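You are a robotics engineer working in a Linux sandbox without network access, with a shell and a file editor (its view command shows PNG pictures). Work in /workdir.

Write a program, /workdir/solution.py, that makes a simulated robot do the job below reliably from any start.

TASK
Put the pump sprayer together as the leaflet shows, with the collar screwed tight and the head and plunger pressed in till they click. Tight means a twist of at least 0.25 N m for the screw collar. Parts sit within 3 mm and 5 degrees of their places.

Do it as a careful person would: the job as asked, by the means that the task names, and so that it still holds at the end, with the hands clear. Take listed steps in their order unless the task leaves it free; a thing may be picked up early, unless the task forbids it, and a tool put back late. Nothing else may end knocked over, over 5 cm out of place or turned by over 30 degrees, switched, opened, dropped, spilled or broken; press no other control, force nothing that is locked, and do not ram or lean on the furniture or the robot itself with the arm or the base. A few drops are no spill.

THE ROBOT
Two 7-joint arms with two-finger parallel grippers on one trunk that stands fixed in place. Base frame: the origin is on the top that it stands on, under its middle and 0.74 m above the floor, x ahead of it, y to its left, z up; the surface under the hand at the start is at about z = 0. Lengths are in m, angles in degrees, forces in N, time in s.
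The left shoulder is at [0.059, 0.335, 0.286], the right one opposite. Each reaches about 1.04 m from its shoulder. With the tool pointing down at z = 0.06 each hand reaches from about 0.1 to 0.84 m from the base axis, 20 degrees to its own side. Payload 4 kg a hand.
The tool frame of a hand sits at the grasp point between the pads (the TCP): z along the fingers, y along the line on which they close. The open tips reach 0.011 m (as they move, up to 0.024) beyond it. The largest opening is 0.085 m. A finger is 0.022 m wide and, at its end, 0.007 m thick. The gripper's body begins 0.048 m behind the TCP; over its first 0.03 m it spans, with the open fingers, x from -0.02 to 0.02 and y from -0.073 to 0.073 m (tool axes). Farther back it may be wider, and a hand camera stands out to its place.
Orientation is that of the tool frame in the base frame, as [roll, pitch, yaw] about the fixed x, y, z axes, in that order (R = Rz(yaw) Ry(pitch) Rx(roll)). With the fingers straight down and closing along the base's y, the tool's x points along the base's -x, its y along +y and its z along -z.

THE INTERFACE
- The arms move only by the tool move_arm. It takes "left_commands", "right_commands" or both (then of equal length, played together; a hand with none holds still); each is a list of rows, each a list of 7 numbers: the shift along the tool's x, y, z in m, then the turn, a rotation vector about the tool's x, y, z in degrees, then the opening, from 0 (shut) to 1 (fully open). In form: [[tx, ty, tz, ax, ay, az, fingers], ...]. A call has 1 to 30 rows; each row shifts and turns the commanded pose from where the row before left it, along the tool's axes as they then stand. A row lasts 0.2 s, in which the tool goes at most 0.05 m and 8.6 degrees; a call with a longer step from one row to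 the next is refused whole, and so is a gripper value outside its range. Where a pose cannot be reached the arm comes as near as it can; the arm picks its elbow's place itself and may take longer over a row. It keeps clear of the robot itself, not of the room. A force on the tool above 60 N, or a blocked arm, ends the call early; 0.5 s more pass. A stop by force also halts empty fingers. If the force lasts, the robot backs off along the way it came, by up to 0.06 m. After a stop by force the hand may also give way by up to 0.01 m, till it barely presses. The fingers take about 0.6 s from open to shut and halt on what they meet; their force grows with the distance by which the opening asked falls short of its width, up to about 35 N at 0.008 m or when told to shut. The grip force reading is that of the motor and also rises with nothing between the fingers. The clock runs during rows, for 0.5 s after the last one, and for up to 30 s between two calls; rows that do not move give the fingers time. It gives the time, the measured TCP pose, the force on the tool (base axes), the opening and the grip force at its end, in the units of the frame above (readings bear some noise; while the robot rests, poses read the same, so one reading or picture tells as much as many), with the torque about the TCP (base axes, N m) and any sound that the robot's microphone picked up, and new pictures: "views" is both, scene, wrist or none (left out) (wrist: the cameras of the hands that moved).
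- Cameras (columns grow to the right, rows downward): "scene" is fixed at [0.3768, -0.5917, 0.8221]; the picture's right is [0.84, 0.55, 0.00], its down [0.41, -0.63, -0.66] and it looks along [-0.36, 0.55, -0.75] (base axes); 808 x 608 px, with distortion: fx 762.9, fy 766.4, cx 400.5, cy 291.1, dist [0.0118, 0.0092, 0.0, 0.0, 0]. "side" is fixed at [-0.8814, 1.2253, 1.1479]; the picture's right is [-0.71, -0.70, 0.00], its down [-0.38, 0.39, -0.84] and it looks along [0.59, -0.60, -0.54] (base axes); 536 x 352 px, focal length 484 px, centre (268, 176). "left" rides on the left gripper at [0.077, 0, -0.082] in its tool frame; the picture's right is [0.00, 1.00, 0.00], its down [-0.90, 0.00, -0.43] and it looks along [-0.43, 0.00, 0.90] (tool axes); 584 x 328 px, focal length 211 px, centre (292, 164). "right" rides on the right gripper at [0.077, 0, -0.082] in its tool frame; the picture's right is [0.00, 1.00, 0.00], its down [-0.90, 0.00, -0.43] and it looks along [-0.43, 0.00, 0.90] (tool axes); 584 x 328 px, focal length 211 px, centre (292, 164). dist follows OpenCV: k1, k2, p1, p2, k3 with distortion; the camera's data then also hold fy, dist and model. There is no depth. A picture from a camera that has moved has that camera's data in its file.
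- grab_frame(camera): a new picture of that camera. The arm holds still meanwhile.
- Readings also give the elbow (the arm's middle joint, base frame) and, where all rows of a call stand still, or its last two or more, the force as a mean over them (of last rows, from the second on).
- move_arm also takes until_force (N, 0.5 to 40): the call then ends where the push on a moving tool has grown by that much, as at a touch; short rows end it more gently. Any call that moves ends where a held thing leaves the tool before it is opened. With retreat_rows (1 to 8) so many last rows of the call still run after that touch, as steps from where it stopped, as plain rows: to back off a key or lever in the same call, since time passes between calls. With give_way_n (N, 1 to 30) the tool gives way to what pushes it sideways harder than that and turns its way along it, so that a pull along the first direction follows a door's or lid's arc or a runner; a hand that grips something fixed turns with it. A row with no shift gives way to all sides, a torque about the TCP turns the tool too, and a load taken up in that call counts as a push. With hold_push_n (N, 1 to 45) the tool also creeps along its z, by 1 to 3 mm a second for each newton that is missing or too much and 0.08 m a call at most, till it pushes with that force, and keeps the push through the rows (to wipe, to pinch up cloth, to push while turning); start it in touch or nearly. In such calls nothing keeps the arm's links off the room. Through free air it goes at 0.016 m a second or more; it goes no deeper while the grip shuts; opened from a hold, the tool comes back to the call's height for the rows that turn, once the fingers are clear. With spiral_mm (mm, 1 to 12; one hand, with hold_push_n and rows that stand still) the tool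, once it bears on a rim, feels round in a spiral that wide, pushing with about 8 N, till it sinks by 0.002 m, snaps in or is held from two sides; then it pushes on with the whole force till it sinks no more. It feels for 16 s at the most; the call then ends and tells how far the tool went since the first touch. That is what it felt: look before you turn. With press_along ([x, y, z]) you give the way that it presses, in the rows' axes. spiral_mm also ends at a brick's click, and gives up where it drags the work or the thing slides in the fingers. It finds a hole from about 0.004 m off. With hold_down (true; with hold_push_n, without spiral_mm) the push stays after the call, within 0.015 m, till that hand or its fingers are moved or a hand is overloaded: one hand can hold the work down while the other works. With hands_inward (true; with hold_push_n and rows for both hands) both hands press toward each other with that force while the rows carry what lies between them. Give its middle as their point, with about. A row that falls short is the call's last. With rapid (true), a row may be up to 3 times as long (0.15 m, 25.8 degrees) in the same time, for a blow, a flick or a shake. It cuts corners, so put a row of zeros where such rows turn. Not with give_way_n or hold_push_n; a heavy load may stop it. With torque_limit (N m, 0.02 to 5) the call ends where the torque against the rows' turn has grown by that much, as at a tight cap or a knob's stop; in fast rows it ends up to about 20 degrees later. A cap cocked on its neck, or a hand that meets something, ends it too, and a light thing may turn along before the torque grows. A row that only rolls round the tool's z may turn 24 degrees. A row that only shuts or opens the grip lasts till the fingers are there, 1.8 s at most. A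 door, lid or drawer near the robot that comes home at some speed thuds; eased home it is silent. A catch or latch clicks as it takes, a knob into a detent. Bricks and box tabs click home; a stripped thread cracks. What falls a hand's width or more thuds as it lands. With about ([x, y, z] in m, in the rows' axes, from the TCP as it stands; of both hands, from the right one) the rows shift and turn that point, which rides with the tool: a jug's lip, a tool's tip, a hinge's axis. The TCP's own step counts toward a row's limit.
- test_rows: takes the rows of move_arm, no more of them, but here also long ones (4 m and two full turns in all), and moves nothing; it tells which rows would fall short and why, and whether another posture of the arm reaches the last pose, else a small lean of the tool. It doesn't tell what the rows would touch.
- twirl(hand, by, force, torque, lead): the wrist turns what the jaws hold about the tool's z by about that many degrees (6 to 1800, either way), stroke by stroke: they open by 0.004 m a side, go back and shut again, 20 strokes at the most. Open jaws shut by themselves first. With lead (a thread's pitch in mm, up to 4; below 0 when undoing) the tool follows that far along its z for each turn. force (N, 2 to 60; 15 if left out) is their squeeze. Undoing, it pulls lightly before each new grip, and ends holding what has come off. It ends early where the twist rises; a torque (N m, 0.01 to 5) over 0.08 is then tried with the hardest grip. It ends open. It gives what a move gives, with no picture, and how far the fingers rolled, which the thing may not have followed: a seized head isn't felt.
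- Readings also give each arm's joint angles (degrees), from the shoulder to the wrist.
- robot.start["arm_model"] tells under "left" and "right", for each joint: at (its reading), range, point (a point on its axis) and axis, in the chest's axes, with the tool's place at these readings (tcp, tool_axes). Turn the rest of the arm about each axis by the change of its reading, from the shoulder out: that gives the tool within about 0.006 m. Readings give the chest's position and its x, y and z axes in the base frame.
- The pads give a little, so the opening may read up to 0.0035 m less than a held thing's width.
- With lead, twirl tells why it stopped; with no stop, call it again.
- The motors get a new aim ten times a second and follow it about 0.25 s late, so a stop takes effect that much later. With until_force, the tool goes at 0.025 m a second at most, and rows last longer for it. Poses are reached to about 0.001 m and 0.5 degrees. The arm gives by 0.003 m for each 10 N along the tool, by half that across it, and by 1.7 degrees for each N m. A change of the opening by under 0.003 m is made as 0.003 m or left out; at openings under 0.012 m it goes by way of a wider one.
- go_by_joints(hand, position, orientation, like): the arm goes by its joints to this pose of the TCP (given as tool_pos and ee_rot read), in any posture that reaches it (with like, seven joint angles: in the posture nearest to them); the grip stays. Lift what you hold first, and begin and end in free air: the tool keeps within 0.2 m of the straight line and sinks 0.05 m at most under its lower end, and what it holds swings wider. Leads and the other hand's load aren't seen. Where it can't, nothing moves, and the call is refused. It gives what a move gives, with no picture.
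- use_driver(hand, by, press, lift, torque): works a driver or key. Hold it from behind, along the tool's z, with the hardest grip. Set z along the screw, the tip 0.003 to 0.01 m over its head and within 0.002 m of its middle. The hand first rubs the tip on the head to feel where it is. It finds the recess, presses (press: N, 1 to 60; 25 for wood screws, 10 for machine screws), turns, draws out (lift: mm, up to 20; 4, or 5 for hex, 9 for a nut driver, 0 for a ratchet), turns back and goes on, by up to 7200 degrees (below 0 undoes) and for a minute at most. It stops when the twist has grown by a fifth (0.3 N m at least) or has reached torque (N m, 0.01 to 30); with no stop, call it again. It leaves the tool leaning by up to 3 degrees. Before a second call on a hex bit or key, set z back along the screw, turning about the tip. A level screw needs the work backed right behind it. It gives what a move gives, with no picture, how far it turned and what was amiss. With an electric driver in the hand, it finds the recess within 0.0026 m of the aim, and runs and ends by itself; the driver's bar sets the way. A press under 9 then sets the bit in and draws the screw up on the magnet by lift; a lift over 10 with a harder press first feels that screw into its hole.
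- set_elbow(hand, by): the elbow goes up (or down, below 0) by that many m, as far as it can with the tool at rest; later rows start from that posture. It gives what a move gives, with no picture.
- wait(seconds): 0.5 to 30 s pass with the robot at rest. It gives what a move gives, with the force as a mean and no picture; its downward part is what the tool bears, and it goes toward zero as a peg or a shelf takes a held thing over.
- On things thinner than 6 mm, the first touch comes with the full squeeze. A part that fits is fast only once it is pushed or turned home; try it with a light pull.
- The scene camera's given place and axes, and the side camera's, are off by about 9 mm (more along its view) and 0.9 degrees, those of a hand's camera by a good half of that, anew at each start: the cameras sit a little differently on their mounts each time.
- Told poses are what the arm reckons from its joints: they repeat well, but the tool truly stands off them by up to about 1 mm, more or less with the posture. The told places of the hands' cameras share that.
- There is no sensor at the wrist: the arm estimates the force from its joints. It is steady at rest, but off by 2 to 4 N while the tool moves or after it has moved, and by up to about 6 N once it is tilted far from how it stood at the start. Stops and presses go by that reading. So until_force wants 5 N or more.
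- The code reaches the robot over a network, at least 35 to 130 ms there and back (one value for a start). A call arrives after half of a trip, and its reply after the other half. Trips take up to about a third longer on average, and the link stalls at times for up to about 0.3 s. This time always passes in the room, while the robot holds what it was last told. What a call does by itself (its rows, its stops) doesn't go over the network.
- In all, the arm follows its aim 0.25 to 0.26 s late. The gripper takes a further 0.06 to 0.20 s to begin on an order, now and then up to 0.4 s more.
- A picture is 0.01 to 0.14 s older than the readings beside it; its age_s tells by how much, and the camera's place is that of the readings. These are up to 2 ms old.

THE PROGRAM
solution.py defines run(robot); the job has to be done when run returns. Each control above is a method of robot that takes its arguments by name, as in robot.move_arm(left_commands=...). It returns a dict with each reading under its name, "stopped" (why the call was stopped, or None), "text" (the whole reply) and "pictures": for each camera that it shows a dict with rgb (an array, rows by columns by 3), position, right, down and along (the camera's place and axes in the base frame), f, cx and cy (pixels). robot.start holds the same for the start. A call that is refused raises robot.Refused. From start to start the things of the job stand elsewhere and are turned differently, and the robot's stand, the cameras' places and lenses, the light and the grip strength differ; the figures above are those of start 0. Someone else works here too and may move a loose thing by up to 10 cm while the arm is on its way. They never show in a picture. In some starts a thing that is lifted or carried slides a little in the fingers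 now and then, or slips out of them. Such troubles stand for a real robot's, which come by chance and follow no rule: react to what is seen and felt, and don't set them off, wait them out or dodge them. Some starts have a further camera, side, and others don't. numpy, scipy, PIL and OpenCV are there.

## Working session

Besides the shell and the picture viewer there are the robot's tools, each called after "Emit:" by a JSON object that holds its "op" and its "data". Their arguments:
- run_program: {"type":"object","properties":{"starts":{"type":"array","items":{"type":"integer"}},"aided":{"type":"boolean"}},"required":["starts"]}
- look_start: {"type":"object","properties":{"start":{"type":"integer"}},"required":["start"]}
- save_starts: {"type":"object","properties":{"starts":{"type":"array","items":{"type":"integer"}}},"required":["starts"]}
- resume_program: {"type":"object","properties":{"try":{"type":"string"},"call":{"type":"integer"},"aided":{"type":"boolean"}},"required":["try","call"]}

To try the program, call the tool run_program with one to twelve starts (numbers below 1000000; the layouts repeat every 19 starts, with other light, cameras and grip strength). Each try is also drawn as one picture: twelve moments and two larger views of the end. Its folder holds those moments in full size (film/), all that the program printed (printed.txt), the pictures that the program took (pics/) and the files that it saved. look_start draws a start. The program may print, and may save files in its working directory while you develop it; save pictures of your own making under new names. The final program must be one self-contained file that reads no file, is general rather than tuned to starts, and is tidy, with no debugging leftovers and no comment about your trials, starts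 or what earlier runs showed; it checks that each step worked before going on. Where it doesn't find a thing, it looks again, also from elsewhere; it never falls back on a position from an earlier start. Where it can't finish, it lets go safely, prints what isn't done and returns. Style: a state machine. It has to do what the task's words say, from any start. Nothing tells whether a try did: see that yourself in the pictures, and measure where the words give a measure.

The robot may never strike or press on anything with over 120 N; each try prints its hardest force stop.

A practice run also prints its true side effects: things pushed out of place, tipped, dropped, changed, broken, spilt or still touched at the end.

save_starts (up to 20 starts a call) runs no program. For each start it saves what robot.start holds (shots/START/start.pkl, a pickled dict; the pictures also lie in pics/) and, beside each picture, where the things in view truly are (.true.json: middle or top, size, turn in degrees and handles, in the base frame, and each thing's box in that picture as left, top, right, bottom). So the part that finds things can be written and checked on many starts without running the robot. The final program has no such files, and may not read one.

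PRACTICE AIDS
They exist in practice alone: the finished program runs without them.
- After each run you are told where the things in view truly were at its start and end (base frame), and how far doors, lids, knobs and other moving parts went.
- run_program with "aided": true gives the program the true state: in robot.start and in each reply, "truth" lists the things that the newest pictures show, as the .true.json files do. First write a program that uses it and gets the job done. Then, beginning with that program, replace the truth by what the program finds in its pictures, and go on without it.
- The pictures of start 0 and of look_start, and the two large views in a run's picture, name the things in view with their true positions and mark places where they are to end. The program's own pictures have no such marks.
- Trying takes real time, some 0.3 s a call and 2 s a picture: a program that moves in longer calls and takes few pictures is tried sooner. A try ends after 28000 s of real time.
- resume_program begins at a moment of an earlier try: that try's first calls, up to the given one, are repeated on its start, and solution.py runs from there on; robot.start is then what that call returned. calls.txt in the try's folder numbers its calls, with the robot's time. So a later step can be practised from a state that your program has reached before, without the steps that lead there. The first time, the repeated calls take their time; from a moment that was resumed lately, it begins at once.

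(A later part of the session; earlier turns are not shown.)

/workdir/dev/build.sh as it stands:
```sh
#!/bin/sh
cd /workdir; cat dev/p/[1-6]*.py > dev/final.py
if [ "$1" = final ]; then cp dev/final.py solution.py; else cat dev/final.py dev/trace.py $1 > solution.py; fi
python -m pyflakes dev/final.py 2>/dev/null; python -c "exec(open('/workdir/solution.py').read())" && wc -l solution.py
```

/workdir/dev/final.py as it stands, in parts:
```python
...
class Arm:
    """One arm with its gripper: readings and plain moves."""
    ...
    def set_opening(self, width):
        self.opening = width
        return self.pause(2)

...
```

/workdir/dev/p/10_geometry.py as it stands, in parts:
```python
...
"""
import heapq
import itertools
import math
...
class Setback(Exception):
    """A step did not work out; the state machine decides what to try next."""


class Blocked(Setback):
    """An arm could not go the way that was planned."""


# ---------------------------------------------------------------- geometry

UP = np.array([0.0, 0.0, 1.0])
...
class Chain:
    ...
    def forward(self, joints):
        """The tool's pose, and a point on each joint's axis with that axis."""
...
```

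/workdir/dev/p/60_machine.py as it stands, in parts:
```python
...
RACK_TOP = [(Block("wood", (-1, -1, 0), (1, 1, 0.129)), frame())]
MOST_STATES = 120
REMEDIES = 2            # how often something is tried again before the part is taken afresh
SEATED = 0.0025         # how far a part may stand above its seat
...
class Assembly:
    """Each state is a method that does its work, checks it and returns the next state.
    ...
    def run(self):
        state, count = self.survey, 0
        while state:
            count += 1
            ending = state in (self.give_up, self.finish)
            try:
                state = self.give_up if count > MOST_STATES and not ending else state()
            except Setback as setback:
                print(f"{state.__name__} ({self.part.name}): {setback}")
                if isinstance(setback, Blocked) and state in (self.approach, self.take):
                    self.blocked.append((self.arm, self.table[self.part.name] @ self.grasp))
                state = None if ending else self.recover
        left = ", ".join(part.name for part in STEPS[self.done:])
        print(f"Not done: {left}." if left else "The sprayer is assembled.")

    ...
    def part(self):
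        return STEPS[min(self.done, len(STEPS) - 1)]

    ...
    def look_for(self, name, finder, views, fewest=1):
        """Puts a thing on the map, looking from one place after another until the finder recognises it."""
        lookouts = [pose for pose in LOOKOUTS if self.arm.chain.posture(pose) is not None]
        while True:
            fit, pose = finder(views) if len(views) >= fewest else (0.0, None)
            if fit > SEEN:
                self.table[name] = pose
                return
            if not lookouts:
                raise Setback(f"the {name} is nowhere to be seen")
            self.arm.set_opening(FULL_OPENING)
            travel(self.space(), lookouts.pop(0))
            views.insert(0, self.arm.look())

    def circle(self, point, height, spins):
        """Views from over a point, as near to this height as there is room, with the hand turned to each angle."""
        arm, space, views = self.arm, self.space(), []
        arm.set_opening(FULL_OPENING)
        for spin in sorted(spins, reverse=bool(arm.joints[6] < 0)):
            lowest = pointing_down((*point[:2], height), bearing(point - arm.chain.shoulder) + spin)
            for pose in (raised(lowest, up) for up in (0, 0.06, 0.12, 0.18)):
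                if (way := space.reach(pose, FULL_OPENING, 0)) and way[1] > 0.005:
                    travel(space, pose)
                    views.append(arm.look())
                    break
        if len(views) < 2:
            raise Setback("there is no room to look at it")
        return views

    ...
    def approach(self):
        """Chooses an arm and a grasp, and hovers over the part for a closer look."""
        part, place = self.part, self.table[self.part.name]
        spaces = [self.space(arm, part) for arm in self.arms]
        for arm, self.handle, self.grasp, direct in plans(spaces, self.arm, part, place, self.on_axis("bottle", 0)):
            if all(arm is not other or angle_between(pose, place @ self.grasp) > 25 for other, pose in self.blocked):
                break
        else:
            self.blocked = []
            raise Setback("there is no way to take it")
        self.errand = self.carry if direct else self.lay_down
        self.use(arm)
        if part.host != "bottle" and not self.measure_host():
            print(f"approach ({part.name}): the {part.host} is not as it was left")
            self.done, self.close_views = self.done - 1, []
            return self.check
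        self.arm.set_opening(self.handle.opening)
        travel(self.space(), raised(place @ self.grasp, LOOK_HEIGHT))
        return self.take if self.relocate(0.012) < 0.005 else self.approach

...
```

```bash
cd /workdir && cat dev/p/45_vision.py dev/p/50_finding.py; cat dev/e_drop.py; cat dev/notes.py
```

```text
# ---------------------------------------------------------------- seeing

EDGE_ERROR = 0.15       # pixels by which a whole outline may be off
FEWEST_POINTS = 25


def ramp(values, zero, one):
    return np.clip((values - zero) / (one - zero), 0, 1)


def colour_maps(rgb):
    """For each colour's name, how well each pixel fits it, from 0 to 1."""
    red, green, blue = np.log(cv2.GaussianBlur(rgb, (0, 0), 0.7) + 8).transpose(2, 0, 1)
    hue, chroma = np.degrees(np.arctan2(green - blue, red - green)), np.hypot(green - blue, red - green)
    light = rgb.mean(2) / np.median(rgb[:len(rgb) * 2 // 3].mean(2))
    plain = ramp(chroma, 0.2, 0.12)

    def tinted(middle, spread, least):
        return ramp(np.abs(hue - middle), spread + 6, spread) * ramp(chroma, least - 0.1, least)

    return {"red": tinted(4, 20, 0.4), "yellow": tinted(82, 15, 0.4), "green": tinted(118, 18, 0.3),
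            "wood": tinted(54, 14, 0.25), "white": plain * ramp(light, 0.95, 1.25),
            "grey": plain * ramp(light, 0.2, 0.35) * ramp(light, 1.65, 1.4),
            "dark": ramp(chroma, 0.3, 0.2) * ramp(light, 0.95, 0.75)}


class Camera:
    """A hand camera's place on the tool, and the gains that make the brightest things in a picture white."""

    def __init__(self, picture, tool):
        axes = Rotation.from_matrix(np.array([picture[name] for name in ("right", "down", "along")]).T)
        self.mount = self.told_mount = np.linalg.inv(tool) @ frame(picture["position"], axes.as_matrix())
        pixels = picture["rgb"].reshape(-1, 3)
        white = pixels[pixels.min(1) >= np.percentile(pixels.min(1), 95)].mean(0)
        self.gains = white.mean() / white


class View:
    """One picture of a hand camera, taken with the tool at a known pose."""

    def __init__(self, picture, camera, tool, width):
        rgb = np.minimum(picture["rgb"] * camera.gains, 255 * camera.gains.min()).astype(np.float32)
        self.camera, self.tool = camera, tool
        self.focal, self.middle = picture["f"], np.array([picture["cx"], picture["cy"]]) - 0.5
        self.size = np.array(rgb.shape[1::-1])
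        self.fingers = [(block, tool) for block in finger_blocks(width)]
        self.colours = colour_maps(rgb)
        smooth = cv2.GaussianBlur(np.sqrt(rgb + 4), (0, 0), 0.7)
        self.slopes = [cv2.Scharr(smooth, -1, dx, 1 - dx, scale=1 / 32) for dx in (1, 0)]
        across = [((self.slopes[0] * math.cos(a) + self.slopes[1] * math.sin(a)) ** 2).sum(2)
                  for a in np.arange(8) * np.pi / 8]
        self.edges = np.array([ramp(np.sqrt(across[k]) - np.sqrt(across[k - 4]), 0.05, 0.5) for k in range(8)])

    @property
    def eye(self):
        return moved(self.tool, self.camera.mount[:3, 3])

    def project(self, points):
        local = moved(np.linalg.inv(self.tool @ self.camera.mount), points)
        return self.focal * local[..., :2] / np.maximum(local[..., 2:], 0.01) + self.middle

    def lookup(self, image, pixels, *layer):
        """The image's values at the nearest pixels; 0 outside the picture."""
        whole = np.rint(pixels).astype(int)
        inside = np.clip(whole, 0, self.size - 1)
        return image[(*layer, inside[..., 1], inside[..., 0])] * (whole == inside).all(-1)

    def shows(self, points, bodies=()):
        """Which points lie in the picture and behind neither the fingers nor the given (body, pose) pairs."""
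        pixels = self.project(points)
        seen = ((pixels > 2) & (pixels < self.size - 3)).all(1)
        for body, pose in (*self.fingers, *bodies) if seen.any() else ():
            local = moved(np.linalg.inv(pose @ body.pose), np.vstack([points, self.eye]))
            seen &= ~body.hides(local[:-1], local[-1], 0.8 * body.rounding + 2e-4)
        return seen

    def contrast(self, pixels, normals):
        """How sharply the colour changes along the normals, at pixels that need not be whole."""
        slopes = [cv2.remap(slope, pixels.astype(np.float32), None, cv2.INTER_CUBIC) for slope in self.slopes]
        return np.linalg.norm(slopes[0] * normals[..., :1] + slopes[1] * normals[..., 1:], axis=-1)


class Outline:
    """The edges and coloured spots that a thing at a pose should show in a view, in the thing's frame."""

    def __init__(self, view, shape, pose, covers=()):
        self.view, self.pose = view, pose
        points, tangents, self.spots = [], [], []
        for body in shape:
            others = [(other, pose) for other in shape if other is not body] + list(covers)
            eye = moved(np.linalg.inv(pose @ body.pose), view.eye)
            (edge, along), skin = body.contour(eye), body.skin()
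            skin = skin[~body.hides(skin, eye, -2e-4)]
            edge_seen, skin_seen = np.split(view.shows(moved(pose @ body.pose, np.r_[edge, skin]), others), [len(edge)])
            points.append(moved(body.pose, edge[edge_seen]))
            tangents.append(along[edge_seen] @ body.pose[:3, :3].T)
            self.spots.append((body.colour, moved(body.pose, skin[skin_seen])))
        self.points = np.vstack(points)
        here, ahead = (view.project(moved(pose, self.points + step * np.vstack(tangents))) for step in (0, 1e-4))
        self.normals = unit((ahead - here)[:, ::-1] * (1, -1) + 1e-12)
        self.targets = self.weights = None

    def scores(self, poses):
        """How well the picture bears the thing out, from 0 to 1, at each of many poses near this one."""
        view, spots = self.view, sum(len(points) for _, points in self.spots)
        scores = np.zeros(len(poses))
        if len(self.points) < FEWEST_POINTS or spots < 6:
            return scores
        colour = sum(view.lookup(view.colours[name], view.project(moved(poses, points))).sum(1)
                     for name, points in self.spots) / spots
        hopeful = colour > 0.25
        layers = np.rint(np.arctan2(self.normals[:, 1], self.normals[:, 0]) / (np.pi / 8)).astype(int) % 8
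        edges = view.lookup(view.edges, view.project(moved(poses[hopeful], self.points)), layers)
        scores[hopeful] = colour[hopeful] * edges.mean(1)
        return scores

    def snap(self, reach):
        """Pairs each point with the sharpest edge within so many pixels of it."""
        offsets = np.arange(-reach - 0.25, reach + 0.3, 0.25)
        pixels = self.view.project(moved(self.pose, self.points))
        profile = self.view.contrast(pixels[:, None] + offsets[:, None] * self.normals[:, None], self.normals[:, None])
        inner = profile[:, 1:-1]
        peaks = inner * ((inner > profile[:, :-2]) & (inner >= profile[:, 2:]))
        best = (peaks * np.exp(-(offsets[1:-1] / reach) ** 2)).argmax(1)
        self.targets = pixels + offsets[1:-1][best, None] * self.normals
        self.weights = ramp(peaks[np.arange(len(best)), best], 0.1, 0.6)
        return self

    def errors(self, pose, slack=0.7):
        """Weighted misses of the paired points; those beyond the slack, in pixels, count for less and less."""
        misses = ((self.view.project(moved(pose, self.points)) - self.targets) * self.normals).sum(1)
        eased = np.sign(misses) * slack * np.sqrt(np.log1p((misses / slack) ** 2))
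        return eased * self.weights / (EDGE_ERROR * math.sqrt(len(misses)))


def solve(errors, leeway, start):
    """The likeliest changes, given the errors that they leave and how large each may be expected to be."""
    leeway, changes = np.asarray(leeway, float), np.array(start, float)
    free = leeway > 0

    def residuals(shares):
        changes[free] = shares * leeway[free]
        return np.r_[errors(changes), shares]

    residuals(least_squares(residuals, changes[free] / leeway[free], method="lm", xtol=1e-4).x)
    return changes


def refine(views, shape, pose, about, leeway, covers=(), start=None):
    """Fits a thing's pose to the edges in the views.

    The leeway tells how far it may be from the given pose, as shifts and turns in the frame about.
    The search begins at the pose start, if there is one.
    """
    relative = np.linalg.inv(about) @ pose
    twist = np.zeros(6) if start is None else twist_of(np.linalg.inv(about) @ start @ np.linalg.inv(relative))
    for reach in (3.0, 2.0, 1.5):
        outlines = [Outline(view, shape, about @ twisted(twist) @ relative, covers) for view in views]
        outlines = [outline.snap(reach) for outline in outlines if len(outline.points) >= FEWEST_POINTS]
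        if outlines:
            twist = solve(lambda each: np.concatenate([o.errors(about @ twisted(each) @ relative) for o in outlines]),
                          leeway, twist)
    return about @ twisted(twist) @ relative


def score(views, shape, pose, covers=()):
    return scan(views, shape, pose, frame(), frame()[None], covers)[0]


def grid(*spans):
    """Poses on a grid; each span is the twist's index, how far it goes either way and its step."""
    ticks = [[0.0]] * 6
    for index, reach, step in spans:
        ticks[index] = np.arange(-round(reach / step), round(reach / step) + 1) * step
    return twisted(np.stack(np.meshgrid(*ticks), -1).reshape(-1, 6))


def scan(views, shape, pose, about, moves, covers=()):
    """The best of many moves of a thing, made in the frame about, as (score, pose)."""
    poses = about @ moves @ (np.linalg.inv(about) @ pose)
    scores = np.mean([Outline(view, shape, pose, covers).scores(poses) for view in views], axis=0)
    return scores.max(), poses[scores.argmax()]


def follow(views, shape, pose, about, stages, leeway, covers=()):
    """Scans the stages' moves one after another and then fits the edges; gives (score, pose)."""
    start = pose
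    for moves in stages:
        start = scan(views, shape, start, about, moves, covers)[1]
    pose = refine(views, shape, pose, about, leeway, covers, start)
    return score(views, shape, pose, covers), pose


def highest(options):
    return max(options, key=lambda option: option[0], default=(0.0, None))


# ---------------------------------------------------------------- finding things

SEEN = 0.3              # the score from which a thing counts as seen
SURE = 0.55             # the score at which a search ends early
DOUBT = 0.04            # how much better a slide or a tilt has to fit the picture to be believed
LANDMARKS = ("bottle", *(part.name for part in STEPS))
CELL = 0.04
CELLS = np.stack(np.meshgrid(np.arange(-0.08, 0.62, CELL), np.arange(-0.6, 0.62, CELL), [0.0]), -1).reshape(-1, 3)


def cells_near(pose, radius):
    return CELLS[np.linalg.norm(CELLS[:, :2] - pose[:2, 3], axis=1) < radius]


def has_heading(name, pose):
    """Whether a thing at this pose looks different once it is turned about the vertical."""
    return name == "head" or abs(pose[2, 2]) < 0.99


def level_moves(view, name, pose, reach):
    step = 1.3 * np.linalg.norm(pose[:3, 3] - view.eye) / view.focal
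    return grid((0, reach, step), (1, reach, step), (5, 10 * has_heading(name, pose), 2.5))


def locate(view, name, pose, reach, covers):
    """A thing within reach of where it is expected, at the same height; gives (score, pose)."""
    leeway = (0.02, 0.02, 0, 0, 0, 10 * has_heading(name, pose))
    moves = level_moves(view, name, pose, reach)
    return follow([view], SHAPES[name], pose, frame(pose[:3, 3]), [moves], leeway, covers)


def candidates(view, name, stance, covers, cells):
    """The likeliest places of a thing in these cells of the table, given how it would stand or lie at the origin."""
    shape, cells = SHAPES[name], cells + stance[:3, 3]
    points = (cells[:, None] + grid((0, 0.018, 0.0045), (1, 0.018, 0.0045))[:, :3, 3]).reshape(-1, 3)
    tint = view.lookup(view.colours[shape[0].colour], view.project(points))
    tint[tint > 0] *= view.shows(points[tint > 0] + 0.005 * UP, covers)
    found = []
    for cell in cells[tint.reshape(len(cells), -1).mean(1) > 0.02]:
        headings = range(0, 360, 20) if has_heading(name, stance) else (0,)
        poses = [frame(cell) @ turn("z", heading) @ frame(axes=stance[:3, :3]) for heading in headings]
        moves = level_moves(view, name, poses[0], CELL / 2)
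        found.append(highest(scan([view], shape, pose, frame(cell), moves, covers) for pose in poses))
    found.sort(key=lambda option: -option[0])
    return [locate(view, name, pose, 0.006, covers)[1] for fit, pose in found[:4] if fit > SEEN / 2]


def search(views, name, stances, covers, cells=CELLS):
    """A thing anywhere on the table, judged by the two views that show it best; gives (score, pose)."""
    found = []
    for stance, view in itertools.product(stances, views):
        for pose in candidates(view, name, stance, covers, cells):
            fits = sorted(locate(other, name, pose, 0.003, covers)[0] for other in views)
            found.append((np.mean(fits[-2:]), pose))
        if highest(found)[0] > SURE:
            break
    return highest(found)


def find_fallen(views, part, near, covers):
    """How a fallen part lies, be it flat on the table or leaning on something; gives (score, pose)."""
    shape, found = SHAPES[part.name], []
    stages = [grid(*[(axis, 0.012, 0.0015) for axis in (0, 1, 2)]), grid(*[(axis, 15, 2.5) for axis in (3, 4, 5)])]
    for stance in part.rests:
        _, pose = search(views, part.name, [stance], covers, cells_near(near, 0.12))
        if pose is not None:
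            fit, pose = follow(views, shape, pose, frame(pose[:3, 3]), [], (0.003, 0.003, 0, 0, 0, 3), covers)
            found.append((fit + DOUBT, pose))
            for _ in range(2):
                fit, pose = follow(views, shape, pose, frame(middle_of(part, pose)), stages, [0.01] * 3 + [10] * 3, covers)
            found.append((fit, pose))
    return highest(found)


def find_leaflet(views):
    """The leaflet, by the step from the table to the white sheet at its lower corners; gives (score, pose)."""
    sheet = SHAPES["leaflet"][0]
    half = sheet.high[1]

    def fits(poses, margin):
        pairs = [((0, y, margin), (0, y, -margin)) for y in np.linspace(-0.19, 0.19, 12)]
        pairs += [((0, side * (half - margin), z), (0, side * (half + margin), z))
                  for side in (-1, 1) for z in (0.03, 0.07, 0.11, 0.15)]
        inside, outside = (moved(poses @ sheet.pose, points) for points in zip(*pairs))
        steps = [view.lookup(view.colours["white"], view.project(inside))
                 * (1 - view.lookup(view.colours["white"], view.project(outside))) for view in views]
        return np.mean(steps, axis=(0, 2))

    pose = shift(x=0.4)
    for step, spans in ((0.012, (0.24, 0.3, 45)), (0.004, (0.02, 0.04, 6))):
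        poses = pose @ grid((0, spans[0], step), (1, spans[1], step), (5, spans[2], 250 * step))
        scores = fits(poses, 1.2 * step)
        pose = poses[scores.argmax()]
    return scores.max(), pose


def find_nest(views, bottle, covers):
    """The square nest under the bottle. Its x axis is the side, to the left of the label, where the nozzle goes."""
    turns = [frame(bottle[:3, 3]) @ turn("z", heading) for heading in range(45, 135, 2)]
    fit, pose = highest((score(views, SHAPES["nest"], each, covers), each) for each in turns)
    return fit, refine(views, SHAPES["nest"], pose, pose, (0, 0, 0, 0, 0, 3), covers)


def calibrate(views, table, names):
    """Fits the camera's place on the tool together with the places of the named things; gives the latter."""
    camera, poses = views[0].camera, [table[name] for name in names]
    leeway = np.ravel([(0.003, 0.003, 0.007, 0.35, 0.35, 0.35)]
                      + [(0.02, 0.02, 0, 0, 0, 3 * (name == "head")) for name in names])
    changes = np.zeros(len(leeway))

    def adopt(values):
        mount, *moves = twisted(values.reshape(-1, 6))
        camera.mount = camera.told_mount @ mount
        return [pose @ move for pose, move in zip(poses, moves)]

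    for reach in (0.024, 0.004):
        outlines, places = [], adopt(changes)
        for view, (index, name) in itertools.product(views, enumerate(names)):
            fit, pose = locate(view, name, places[index], reach, table.covers(name))
            if fit > SEEN:
                outlines.append((index, Outline(view, SHAPES[name], pose, table.covers(name)).snap(1.5)))
        if len(outlines) < len(views) - 1:
            raise Setback("too little was recognised to calibrate the camera")

        def errors(values, slack):
            trial = adopt(values)
            return np.concatenate([outline.errors(trial[index], slack) for index, outline in outlines])

        for slack in (4.0, 0.7):
            changes = solve(lambda values: errors(values, slack), leeway, changes)
    return dict(zip(names, adopt(changes)))


def track(view, part, grip):
    """Where a held part sits after any slide between the fingers, as (score, pose in the tool frame)."""
    shape, held = SHAPES[part.name], view.tool @ grip
    about = view.tool @ frame((grip @ part.handle.pose)[:3, 3])
    spin = 2.0 if part is HEAD else 0.0
    fit, still = follow([view], shape, held, about, [], (4e-4, 3e-4, 3e-4, 0.3, 0.3, spin / 4))
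    shifts, tilts = grid((0, 0.015, 7e-4), (2, 0.03, 7e-4)), grid((3, 9, 0.4), (4, 16, 0.4))
    slid = [follow([view], shape, held, about, stages, (0.003, 5e-4, 0.01, 1.5, 1.5, spin))
            for stages in ((shifts, tilts), (tilts, shifts), (grid((5, 7 * spin, 0.5)), grid((2, 0.03, 5e-4)), tilts))]
    fit, pose = highest([(fit + DOUBT, still), *slid])
    return fit, np.linalg.inv(view.tool) @ pose


def sighting(views, part, seat, covers):
    """How a part sits on the bottle, given its pose if it were home; gives (score, pose)."""
    shape, spin = SHAPES[part.name], 3.0 * (part is HEAD)
    rise = (part.gates[0] - part.seat) / 2
    heights = shift(z=rise) @ grid((0, 0.003, 0.001), (1, 0.003, 0.001), (2, rise + 0.008, 7e-4), (5, 2 * spin, 2))
    pose = scan(views, shape, seat, seat, heights, covers)[1]
    tilts, shifts = grid((3, 20, 2), (4, 20, 2), (2, 0.004, 0.001)), grid(*[(axis, 0.004, 7e-4) for axis in range(3)])
    fit, level = follow(views, shape, pose, pose, [], (0.003, 0.003, 0.003, 1, 1, spin), covers)
    cocked = follow(views, shape, pose, pose, [tilts, shifts], (0.003, 0.003, 0.003, 8, 8, spin), covers)
    return highest([(fit + DOUBT, level), cocked])

import random
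def run(robot):
    spy=Spy(robot);A=Assembly(spy)
    rnd=random.Random(int(abs(robot.start['left_joint angles'][0])*1000+robot.start['pictures']['scene']['rgb'].sum()))
    class Dropped(Exception):pass
    swing=Arm.swing
    def dropping(arm,goal,joints):
        j=arm.joints+(joints-arm.joints)*rnd.uniform(0.15,0.85)
        swing(arm,arm.chain.forward(j)[0],j);arm.set_opening(FULL_OPENING);raise Dropped
    try:
        A.survey();A.calibrate_other_hand()
        for k in (0,2,3,1,4):
            A.done=k;A.measure_host=lambda:True
            try:
                s=A.approach
                for _ in range(12):
                    if s==A.carry:break
                    try:s=s()
                    except Setback as e: print(e);s=A.recover
                Arm.swing=dropping
                A.on_axis=lambda n,h:Assembly.on_axis(A,'bottle',h)
                try:A.carry()
                except Dropped:pass
                finally:Arm.swing=swing
                A.grip=None;spy.tag='dropped';A.link.call('wait',seconds=2);A.table.pop(A.part.name);A.arm.rise(0.05)
            except Setback as e:print('X',e)
        spy.tag='lookout'
        for p in LOOKOUTS:
            if A.arm.chain.posture(p) is not None:
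                travel(A.space(),p);A.arm.look()
        A.done=0;A.finish()
    finally:
        pickle.dump((pack(robot.start),LOG),open('log.pkl','wb'));pickle.dump(NOTES,open('notes.pkl','wb'))
"""notes.py RUN [from [to]] : states with estimates against the truth"""
exec(open('/workdir/dev/data.py').read())
def load(run):
    st,log=pickle.load(open(f'/workdir/runs/{run}/log.pkl','rb'));N=pickle.load(open(f'/workdir/runs/{run}/notes.pkl','rb'));return st,log,N
def truth_at(st,log,i):
    truth={t['name']:t for t in st.get('truth') or []}
    for t,n,kw,r in log[:i]:
        if n!='test_rows':truth.update({x['name']:x for x in r.get('truth') or []})
    return truth
SIZE={'seal':0.012,'barrel':0.156,'collar':0.022,'head':0.031,'plunger':0.118}
def centre(name,pose): return moved(pose,(0.002*(name=='head'),0,-SIZE[name]/2))
if __name__=='__main__':
    st,log,N=load(sys.argv[1]);a=int(sys.argv[2]) if len(sys.argv)>2 else 0;b=int(sys.argv[3]) if len(sys.argv)>3 else 10**6
    for n in N:
        if not a<=n['i']<=b:continue
        tr=truth_at(st,log,n['i']).get(NAMES[n['part']]);o=''
        r=[x[3] for x in log[:n['i']] if 'left_tool_pos' in x[3]][-1]
        pose=toolpose(r,n['arm'])@n['grip'] if n['grip'] is not None else n['table'].get(n['part'])
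        if pose is not None:
            o='est %s t%.0f'%(centre(n['part'],pose).round(3),tilt(pose))
            if tr and n['state'] not in('fit','tighten','press','take'):o+=' err %s t%d'%(((centre(n['part'],pose)-tr['centre'])*1e3).round(1),tr['tilt'])
        print(n['i'],'%.0fs'%n['time'],'cpu%.0f'%n['cpu'],n['arm'][0],n['part'],n['state'],o,*[s[1] for s in n['scores']],(n['err'] or '')[:60])
```

```bash
cd /workdir && python - <<'E'
import re
def sub(f,a,b,n=1):
    s=open(f).read();assert s.count(a)>=1,(f,a);open(f,'w').write(s.replace(a,b) if n==0 else s.replace(a,b,n))
g='dev/p/10_geometry.py';m='dev/p/60_machine.py'
sub(g,'import heapq\n','import collections\nimport heapq\n')
sub(g,'''    """A step did not work out; the state machine decides what to try next."""

''','''    """A step did not work out; the state machine decides what to try next."""
    cost = 1


class DeadEnd(Setback):
    """Every way to do a step has been weighed or tried in vain."""
    cost = 20

''')
sub(m,'MOST_STATES = 120\n','PATIENCE = 70           # the effort spent on one part, in states and costs of setbacks, before the work is given up\n')
sub(m,'''        state, count = self.survey, 0
        while state:
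            count += 1
            ending = state in (self.give_up, self.finish)
            try:
                state = self.give_up if count > MOST_STATES and not ending else state()
            except Setback as setback:
                print(f"{state.__name__} ({self.part.name}): {setback}")
''','''        state, effort = self.survey, collections.Counter()
        while state:
            effort[self.part] += 1
            ending = state in (self.give_up, self.finish)
            try:
                state = self.give_up if effort[self.part] > PATIENCE and not ending else state()
            except Setback as setback:
                print(f"{state.__name__} ({self.part.name}): {setback}")
                effort[self.part] += setback.cost
''')
sub(m,'raise Setback(f"the {name} is nowhere to be seen")','raise DeadEnd(f"the {name} is nowhere to be seen")')
sub(m,'raise Setback("there is no way to take it")','raise DeadEnd("there is no way to take it")')
sub(m,'raise Setback("there is no room to look at it")','raise DeadEnd("there is no room to look at it")')
E
cat > dev/x_drop.py <<'E'

# ---- dev: drop one part once in mid-carry
import random
_plain_run=run
def run(robot):
    rnd=random.Random(int(abs(robot.start['left_joint angles'][0])*1000+robot.start['pictures']['scene']['rgb'].sum()))
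    victims={rnd.choice(VICTIMS)};print('victims',victims)
    swing,carry=Arm.swing,Assembly.carry
    def dropping(arm,goal,joints):
        j=arm.joints+(joints-arm.joints)*rnd.uniform(0.1,0.8)
        swing(arm,arm.chain.forward(j)[0],j);arm.set_opening(0.07);arm.set_opening(0.0);raise Blocked('DROPPED')
    def carry2(self):
        if self.part.name in victims: Arm.swing=dropping;victims.discard(self.part.name)
        try: return carry(self)
        finally: Arm.swing=swing
    carry2.__name__='carry';Assembly.carry=carry2
    _plain_run(robot)
E
cp dev/x_drop.py /tmp/x.py; echo "VICTIMS=['barrel'];PATIENCE=45" >> /tmp/x.py; dev/build.sh /tmp/x.py; ls runs | tail -15
```

```text
1644 solution.py
021_start136
021_start137
021_start138
021_start139
021_start140
021_start141
021_start142
022_start200
022_start201
022_start202
022_start203
022_start204
022_start205
022_start206
022_start207
```

Emit:
{"op": "run_program", "data": {"starts": [200,201,202,203,204,205], "aided": true}}

```text
start 200: the program ran to its end; ended at 276 s after 109 calls; force stops 0; side effects: none; picture: runs/023_start200/film.png
truly, at the start (base frame, m): neck seal middle [0.139, 0.11, 0.006], turned -58.0 degrees; pump barrel middle [0.23, 0.27, 0.092], turned -90.0 degrees; screw collar middle [0.11, -0.227, 0.011], turned -52.0 degrees; sprayer head middle [0.25, -0.248, 0.025], turned -90.0 degrees; pump plunger middle [0.23, 0.21, 0.099], turned -90.0 degrees; sprayer leaflet middle [0.531, 0.068, 0.133], turned -90.0 degrees; sprayer bottle middle [0.21, 0.0, 0.069], turned -90.0 degrees
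truly, at the end (base frame, m): neck seal middle [0.21, 0.0, 0.127], turned -70.0 degrees; pump barrel middle [0.082, -0.178, 0.016], turned 79.0 degrees; screw collar middle [0.11, -0.229, 0.011], turned -53.0 degrees; sprayer head middle [0.25, -0.248, 0.025], turned -90.0 degrees; pump plunger middle [0.23, 0.21, 0.099], turned -90.0 degrees; glass polish tub middle [0.58, 0.52, 0.045], turned -72.0 degrees
victims {'barrel'}
carry (barrel): DROPPED
recover (barrel): the right arm fell short
recover (barrel): the right arm fell short
recover (barrel): the right arm fell short
recover (barrel): the right arm fell short
recover (barrel): the right arm fell short
recover (barrel): the right arm fell short
recover (barrel): the right arm fell short
recover (barrel): the right arm fell short
recover (barrel): the right arm fell short
recover (barrel): the right arm fell short
recover (barrel): the right arm fell short
recover (barrel): the right arm fell short
recover (barrel): the right arm fell short
recover (barrel): the right arm fell short
recover (barrel): the right arm fell short
recover (barrel): the right arm fell short
recover (barrel): the right arm fell short
recover (barrel): the right arm fell short
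recover (barrel): the right arm fell short
recover (barrel): the right arm fell short
give_up (barrel): the right arm fell short
Not done: barrel, collar, head, plunger.

start 201: the program ran to its end; ended at 506 s after 123 calls; force stops 0; side effects: none; picture: runs/023_start201/film.png
truly, at the start (base frame, m): neck seal middle [0.168, 0.168, 0.006], turned -108.0 degrees; pump barrel middle [0.23, 0.27, 0.092], turned -90.0 degrees; screw collar middle [0.129, -0.101, 0.011], turned -94.0 degrees; sprayer head middle [0.25, -0.248, 0.025], turned -90.0 degrees; pump plunger middle [0.23, 0.21, 0.099], turned -90.0 degrees; sprayer leaflet middle [0.404, -0.103, 0.133], turned -90.0 degrees; sprayer bottle middle [0.21, 0.0, 0.069], turned -90.0 degrees; glass polish tub middle [0.58, 0.52, 0.045], turned -72.0 degrees
truly, at the end (base frame, m): neck seal middle [0.209, 0.0, 0.127], turned -143.0 degrees; pump barrel middle [0.393, 0.179, 0.016], turned -43.0 degrees; screw collar middle [0.129, -0.101, 0.011], turned -94.0 degrees; sprayer head middle [0.25, -0.248, 0.025], turned -90.0 degrees; pump plunger middle [0.23, 0.21, 0.099], turned -90.0 degrees; glass polish tub middle [0.58, 0.52, 0.045], turned -72.0 degrees
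victims {'barrel'}
take (seal): it is not where it was last seen
carry (barrel): DROPPED
approach (barrel): there is no way to take it
approach (barrel): there is no way to take it
Not done: barrel, collar, head, plunger.

start 202: the program ran to its end; ended at 541 s after 127 calls; force stops 0; side effects: none; picture: runs/023_start202/film.png
truly, at the start (base frame, m): neck seal middle [0.055, 0.111, 0.006], turned -81.0 degrees; pump barrel middle [0.23, 0.27, 0.092], turned -90.0 degrees; screw collar middle [0.034, -0.103, 0.011], turned -82.0 degrees; sprayer head middle [0.25, -0.248, 0.025], turned -90.0 degrees; pump plunger middle [0.23, 0.21, 0.099], turned -90.0 degrees; sprayer leaflet middle [0.452, -0.031, 0.133], turned -74.0 degrees; glass polish tub middle [0.58, 0.52, 0.045], turned -72.0 degrees; sprayer bottle middle [0.21, 0.0, 0.069], turned -90.0 degrees
truly, at the end (base frame, m): neck seal middle [0.211, 0.001, 0.127], turned -110.0 degrees; pump barrel middle [0.285, 0.21, 0.016], turned -5.0 degrees; screw collar middle [0.034, -0.103, 0.011], turned -82.0 degrees; sprayer head middle [0.25, -0.248, 0.025], turned -90.0 degrees; pump plunger middle [0.23, 0.21, 0.099], turned -90.0 degrees; glass polish tub middle [0.58, 0.52, 0.045], turned -72.0 degrees
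victims {'barrel'}
carry (barrel): DROPPED
approach (barrel): there is no way to take it
approach (barrel): there is no way to take it
Not done: barrel, collar, head, plunger.

start 203: the program ran to its end; ended at 567 s after 133 calls; force stops 0; side effects: none; picture: runs/023_start203/film.png
truly, at the start (base frame, m): neck seal middle [0.115, 0.158, 0.006], turned -56.0 degrees; pump barrel middle [0.23, 0.27, 0.092], turned -90.0 degrees; screw collar middle [0.167, -0.179, 0.011], turned -122.0 degrees; sprayer head middle [0.25, -0.248, 0.025], turned -90.0 degrees; pump plunger middle [0.23, 0.21, 0.099], turned -90.0 degrees; sprayer leaflet middle [0.482, 0.116, 0.133], turned -72.0 degrees; sprayer bottle middle [0.21, 0.0, 0.069], turned -90.0 degrees; glass polish tub middle [0.58, 0.52, 0.045], turned -72.0 degrees
truly, at the end (base frame, m): neck seal middle [0.21, 0.0, 0.127], turned -82.0 degrees; pump barrel middle [0.182, 0.149, 0.016], turned -136.0 degrees; screw collar middle [0.167, -0.179, 0.011], turned -122.0 degrees; sprayer head middle [0.25, -0.248, 0.025], turned -90.0 degrees; pump plunger middle [0.23, 0.21, 0.099], turned -90.0 degrees; glass polish tub middle [0.58, 0.52, 0.045], turned -72.0 degrees
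victims {'barrel'}
take (seal): it is not where it was last seen
carry (barrel): DROPPED
approach (barrel): it is not where it was last seen
approach (barrel): there is no way to take it
inspect (barrel): there is no room to look at it
Not done: barrel, collar, head, plunger.

start 204: the program ran to its end; ended at 290 s after 113 calls; force stops 0; side effects: none; picture: runs/023_start204/film.png
truly, at the start (base frame, m): neck seal middle [0.13, 0.23, 0.006], turned -97.0 degrees; pump barrel middle [0.23, 0.27, 0.092], turned -90.0 degrees; screw collar middle [0.111, -0.144, 0.011], turned -113.0 degrees; sprayer head middle [0.25, -0.248, 0.025], turned -90.0 degrees; pump plunger middle [0.23, 0.21, 0.099], turned -90.0 degrees; sprayer leaflet middle [0.394, 0.057, 0.133], turned -90.0 degrees; sprayer bottle middle [0.21, 0.0, 0.069], turned -90.0 degrees
truly, at the end (base frame, m): neck seal middle [0.21, 0.0, 0.127], turned -108.0 degrees; pump barrel middle [0.234, 0.24, 0.208], turned -27.0 degrees; screw collar middle [0.111, -0.144, 0.011], turned -113.0 degrees; sprayer head middle [0.25, -0.248, 0.025], turned -90.0 degrees; pump plunger middle [0.23, 0.21, 0.099], turned -90.0 degrees; glass polish tub middle [0.58, 0.52, 0.045], turned -72.0 degrees; sprayer leaflet middle [0.394, 0.057, 0.133], turned -90.0 degrees
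victims {'barrel'}
carry (barrel): DROPPED
recover (barrel): the right arm fell short
recover (barrel): the right arm fell short
recover (barrel): the right arm fell short
recover (barrel): the right arm fell short
recover (barrel): the right arm fell short
recover (barrel): the right arm fell short
recover (barrel): the right arm fell short
recover (barrel): the right arm fell short
recover (barrel): the right arm fell short
recover (barrel): the right arm fell short
recover (barrel): the right arm fell short
recover (barrel): the right arm fell short
recover (barrel): the right arm fell short
recover (barrel): the right arm fell short
recover (barrel): the right arm fell short
recover (barrel): the right arm fell short
recover (barrel): the right arm fell short
recover (barrel): the right arm fell short
recover (barrel): the right arm fell short
recover (barrel): the right arm fell short
give_up (barrel): the right arm fell short
Not done: barrel, collar, head, plunger.

start 205: the program ran to its end; ended at 483 s after 108 calls; force stops 0; side effects: none; picture: runs/023_start205/film.png
truly, at the start (base frame, m): neck seal middle [0.152, 0.093, 0.006], turned -56.0 degrees; pump barrel middle [0.23, 0.22, 0.092], turned -90.0 degrees; screw collar middle [0.05, -0.132, 0.011], turned -96.0 degrees; sprayer head middle [0.25, -0.298, 0.025], turned -90.0 degrees; pump plunger middle [0.23, 0.16, 0.099], turned -90.0 degrees; sprayer leaflet middle [0.418, -0.059, 0.133], turned -81.0 degrees; sprayer bottle middle [0.21, -0.05, 0.069], turned -90.0 degrees; glass polish tub middle [0.58, 0.47, 0.045], turned -72.0 degrees
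truly, at the end (base frame, m): neck seal middle [0.21, -0.049, 0.127], turned -69.0 degrees; pump barrel middle [0.148, 0.033, 0.015], turned 109.0 degrees; screw collar middle [0.05, -0.132, 0.011], turned -96.0 degrees; sprayer head middle [0.25, -0.298, 0.025], turned -90.0 degrees; pump plunger middle [0.23, 0.16, 0.099], turned -90.0 degrees
victims {'barrel'}
carry (barrel): DROPPED
approach (barrel): there is no way to take it
approach (barrel): there is no way to take it
Not done: barrel, collar, head, plunger.
```

```bash
cd /workdir && export OMP_NUM_THREADS=1; for s in 200 201 202 203 204 205; do echo == $s; python dev/notes.py 023_start$s 55 | grep -v "recover .*fell short" | grep barrel; done; cat dev/t_plans.py; cat dev/sim.py
```

```text
== 200
58 220s cpu3 r barrel approach est [0.231 0.271 0.092] t0 err [1.  0.9 0. ] t0 
62 226s cpu0 r barrel take est [0.231 0.271 0.092] t0 
63 232s cpu0 r barrel lift est [0.231 0.271 0.227] t0 err [0.9 0.7 0.1] t0 
67 238s cpu0 r barrel carry est [0.24  0.223 0.289] t0 err [157.6 401.  273.1] t83 DROPPED
109 276s cpu0 r barrel give_up est [0.231 0.271 0.092] t0 err [148.9 449.2  76. ] t83 the right arm fell short
== 201
74 252s cpu2 r barrel approach est [0.23  0.27  0.092] t0 err [-0.4  0.5  0. ] t0 
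78 258s cpu0 r barrel take est [0.23  0.271 0.092] t0 
79 264s cpu0 r barrel lift est [0.23  0.27  0.227] t0 err [-0.3  1.3  0.1] t0 
83 270s cpu0 r barrel carry est [0.236 0.218 0.288] t0 err [-155.7   37.4  271.8] t83 DROPPED
85 272s cpu0 r barrel recover est [0.23  0.271 0.092] t0 err [-163.    91.8   76. ] t83 
91 288s cpu185 r barrel search est [ 0.385 -0.282  0.015] t83 err [  -7.8 -461.3   -1. ] t83 0.09 0.61 
100 348s cpu127 r barrel inspect est [ 0.345 -0.247  0.038] t64 err [ -48.2 -426.3   21.8] t83 0.78 0.67 0.38 0.39 0.61 
100 348s cpu2 r barrel approach est [ 0.345 -0.247  0.038] t64 err [ -48.2 -426.3   21.8] t83 there is no way to take it
102 381s cpu0 r barrel recover est [ 0.345 -0.247  0.038] t64 err [ -48.2 -426.3   21.8] t83 
108 403s cpu82 r barrel search est [0.352 0.037 0.015] t83 err [ -40.5 -141.7   -1. ] t83 0.09 0.76 
118 464s cpu317 r barrel inspect est [0.336 0.034 0.007] t94 err [ -56.7 -145.    -8.7] t83 0.34 0.7 0.39 0.54 0.53 
118 464s cpu2 r barrel approach est [0.336 0.034 0.007] t94 err [ -56.7 -145.    -8.7] t83 there is no way to take it
120 497s cpu0 r barrel give_up est [0.336 0.034 0.007] t94 err [ -56.7 -145.    -8.7] t83 
123 506s cpu0 r barrel finish est [0.336 0.034 0.007] t94 err [ -56.7 -145.    -8.7] t83 
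== 202
81 291s cpu3 r barrel approach est [0.23  0.27  0.092] t0 err [ 0. -0.  0.] t0 
85 297s cpu0 r barrel take est [0.23  0.27  0.092] t0 
86 303s cpu0 r barrel lift est [0.23  0.27  0.227] t0 err [ 0.3 -0.1  0.1] t0 
90 309s cpu0 r barrel carry est [0.239 0.201 0.293] t0 err [-45.8  -9.1 277.4] t83 DROPPED
92 311s cpu0 r barrel recover est [0.23  0.27  0.092] t0 err [-54.7  60.3  76. ] t83 
98 327s cpu84 r barrel search est [0.4   0.11  0.015] t83 err [ 115.  -100.3   -1. ] t83 0.14 0.74 
108 388s cpu104 r barrel inspect est [0.399 0.105 0.007] t77 err [ 114.3 -104.7   -9.4] t83 0.72 0.81 0.56 0.55 0.56 
108 388s cpu2 r barrel approach est [0.399 0.105 0.007] t77 err [ 114.3 -104.7   -9.4] t83 there is no way to take it
110 421s cpu0 r barrel recover est [0.399 0.105 0.007] t77 err [ 114.3 -104.7   -9.4] t83 
116 443s cpu83 r barrel search est [0.428 0.008 0.015] t83 err [ 142.7 -202.3   -1. ] t83 0.07 0.76 
124 502s cpu141 r barrel inspect est [ 0.422 -0.098  0.058] t46 err [ 137.5 -307.5   41.8] t83 0.76 0.59 0.61 0.54 0.68 
124 502s cpu2 r barrel approach est [ 0.422 -0.098  0.058] t46 err [ 137.5 -307.5   41.8] t83 there is no way to take it
126 534s cpu0 r barrel give_up est [ 0.422 -0.098  0.058] t46 err [ 137.5 -307.5   41.8] t83 
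127 541s cpu0 r barrel finish est [ 0.422 -0.098  0.058] t46 err [ 137.5 -307.5   41.8] t83 
== 203
76 258s cpu3 r barrel approach est [0.229 0.27  0.092] t0 err [-0.6 -0.1  0. ] t0 
80 263s cpu0 r barrel take est [0.229 0.27  0.092] t0 
81 269s cpu0 r barrel lift est [0.23  0.27  0.226] t0 err [-0.2  0.2 -0.6] t0 
85 275s cpu0 r barrel carry est [0.237 0.173 0.296] t0 err [ 55.5  24.1 280.2] t83 DROPPED
87 278s cpu0 r barrel recover est [0.229 0.27  0.092] t0 err [ 47.5 121.2  76. ] t83 
93 294s cpu889 r barrel search est [ 0.48  -0.576  0.015] t83 err [ 297.9 -724.6   -1. ] t83 0.04 0.45 
100 352s cpu161 r barrel inspect est [ 0.602 -0.485  0.022] t88 err [ 420.4 -633.8    6. ] t83 0.5 0.27 0.4 0.39 0.34 
103 392s cpu2 r barrel approach est [ 0.602 -0.485  0.022] t88 err [ 420.4 -633.8    6. ] t83 it is not where it was last seen
105 394s cpu0 r barrel recover est [ 0.602 -0.485  0.022] t88 err [ 420.4 -633.8    6. ] t83 
111 412s cpu98 r barrel search est [0.455 0.16  0.015] t83 err [272.8  10.6  -1. ] t83 0.18 0.64 
121 473s cpu328 r barrel inspect est [0.445 0.262 0.043] t72 err [263.1 113.4  26.8] t83 0.61 0.66 0.49 0.5 0.64 
121 473s cpu2 r barrel approach est [0.445 0.262 0.043] t72 err [263.1 113.4  26.8] t83 there is no way to take it
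123 506s cpu0 r barrel recover est [0.445 0.262 0.043] t72 err [263.1 113.4  26.8] t83 
129 528s cpu777 r barrel search est [0.4   0.293 0.027] t100 err [217.6 143.7  10.5] t83 0.04 0.6 
130 558s cpu0 r barrel inspect est [0.4   0.293 0.027] t100 err [217.6 143.7  10.5] t83 there is no room to look at it
132 561s cpu0 r barrel give_up est [0.4   0.293 0.027] t100 err [217.6 143.7  10.5] t83 
133 567s cpu0 r barrel finish est [0.4   0.293 0.027] t100 err [217.6 143.7  10.5] t83 
== 204
62 232s cpu2 r barrel approach est [0.23  0.27  0.092] t0 err [0.3 0.1 0. ] t0 
66 237s cpu0 r barrel take est [0.23  0.271 0.092] t0 
67 243s cpu0 r barrel lift est [0.23  0.271 0.227] t0 err [-0.   0.8 -0.2] t0 
71 249s cpu0 r barrel carry est [0.235 0.239 0.281] t0 err [ 1.2 -1.2 73.4] t0 DROPPED
113 290s cpu0 r barrel give_up est [0.231 0.271 0.092] t0 err [  -3.5   30.7 -116. ] t0 the right arm fell short
== 205
61 231s cpu2 r barrel approach est [0.231 0.22  0.092] t0 err [ 0.7 -0.1  0. ] t0 
65 237s cpu0 r barrel take est [0.231 0.22  0.092] t0 
66 242s cpu0 r barrel lift est [0.231 0.22  0.227] t0 err [ 0.  -0.1 -0.6] t0 
70 249s cpu0 r barrel carry est [0.228 0.021 0.29 ] t0 err [ 79.6 -11.5 274.8] t84 DROPPED
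72 252s cpu0 r barrel recover est [0.23  0.22  0.092] t0 err [ 82.5 187.   77. ] t84 
78 268s cpu200 r barrel search est [ 0.401 -0.071  0.015] t83 err [ 252.9 -104.2    0. ] t84 0.04 0.64 
87 328s cpu78 r barrel inspect est [ 0.39  -0.228  0.038] t64 err [ 242.1 -261.3   22.8] t84 0.81 0.71 0.62 0.57 0.62 
87 328s cpu2 r barrel approach est [ 0.39  -0.228  0.038] t64 err [ 242.1 -261.3   22.8] t84 there is no way to take it
89 361s cpu0 r barrel recover est [ 0.39  -0.228  0.038] t64 err [ 242.1 -261.3   22.8] t84 
95 383s cpu199 r barrel search est [ 0.391 -0.018  0.015] t83 err [243.4 -50.8   0. ] t84 0.04 0.68 
105 444s cpu185 r barrel inspect est [ 0.398 -0.013  0.027] t78 err [250.  -46.3  12. ] t84 0.74 0.75 0.54 0.79 0.54 
105 444s cpu2 r barrel approach est [ 0.398 -0.013  0.027] t78 err [250.  -46.3  12. ] t84 there is no way to take it
107 476s cpu0 r barrel give_up est [ 0.398 -0.013  0.027] t78 err [250.  -46.3  12. ] t84 
108 483s cpu0 r barrel finish est [ 0.398 -0.013  0.027] t78 err [250.  -46.3  12. ] t84 
exec(open('/workdir/dev/sim.py').read())
def job(run):
    A,st,log,N=assembly(run);o=[]
    for part in STEPS:
        t=time.time();place=A.table[part.name]
        arm,h,g,d=next(plans([A.space(a,part) for a in A.arms],A.arm,part,place,A.on_axis('bottle',0)))
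        old=[n for n in N if n['part']==part.name and n['state']=='take' and n['grip'] is not None]
        o.append('%s %s l%.0f(%s) %.1fs'%(part.name[:2],arm.side[0],math.degrees(math.asin(g[2,0])),'%.0f'%math.degrees(math.asin(np.linalg.inv(old[0]['grip'])[2,0])) if old else '',time.time()-t))
    return run[9:]+' '+' | '.join(o)
if __name__=='__main__':
    with Pool(2) as P:
        for o in P.imap(job,sorted(f.split('/')[3] for f in glob.glob('/workdir/runs/02[01]*/notes.pkl'))[:19]):print(o)
"""offline stand-ins: an Assembly with the table of a logged run"""
exec(open('/workdir/dev/notes.py').read().split("if __name__")[0])
class Stub:
    class Refused(Exception):pass
    def __init__(s,start):s.start=start
def assembly(run,k=1):
    st,log,N=load(run);A=Assembly(Stub(st));n=N[k]
    A.link.readings=[x[3] for x in log[:n['i']] if 'left_tool_pos' in x[3]][-1]
    A.table=Table(n['table']);A.arm=A.arms[n['arm']=='right'];A.stores={p:N[1]['table'][p.name] for p in STEPS}
    for a in A.arms:
        c=Camera.__new__(Camera);c.mount=c.told_mount=N[1]['mounts'][a.side];c.gains=N[1]['gains'][a.side];a.camera=c
    return A,st,log,N
def logview(A,r):
    side,p=list(r['pictures'].items())[0];p=dict(p,rgb=cv2.imdecode(np.frombuffer(p['png'],np.uint8),1))
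    return View(p,A.arms[side=='right'].camera,toolpose(r,side),r[side+'_gripper_width'])
```

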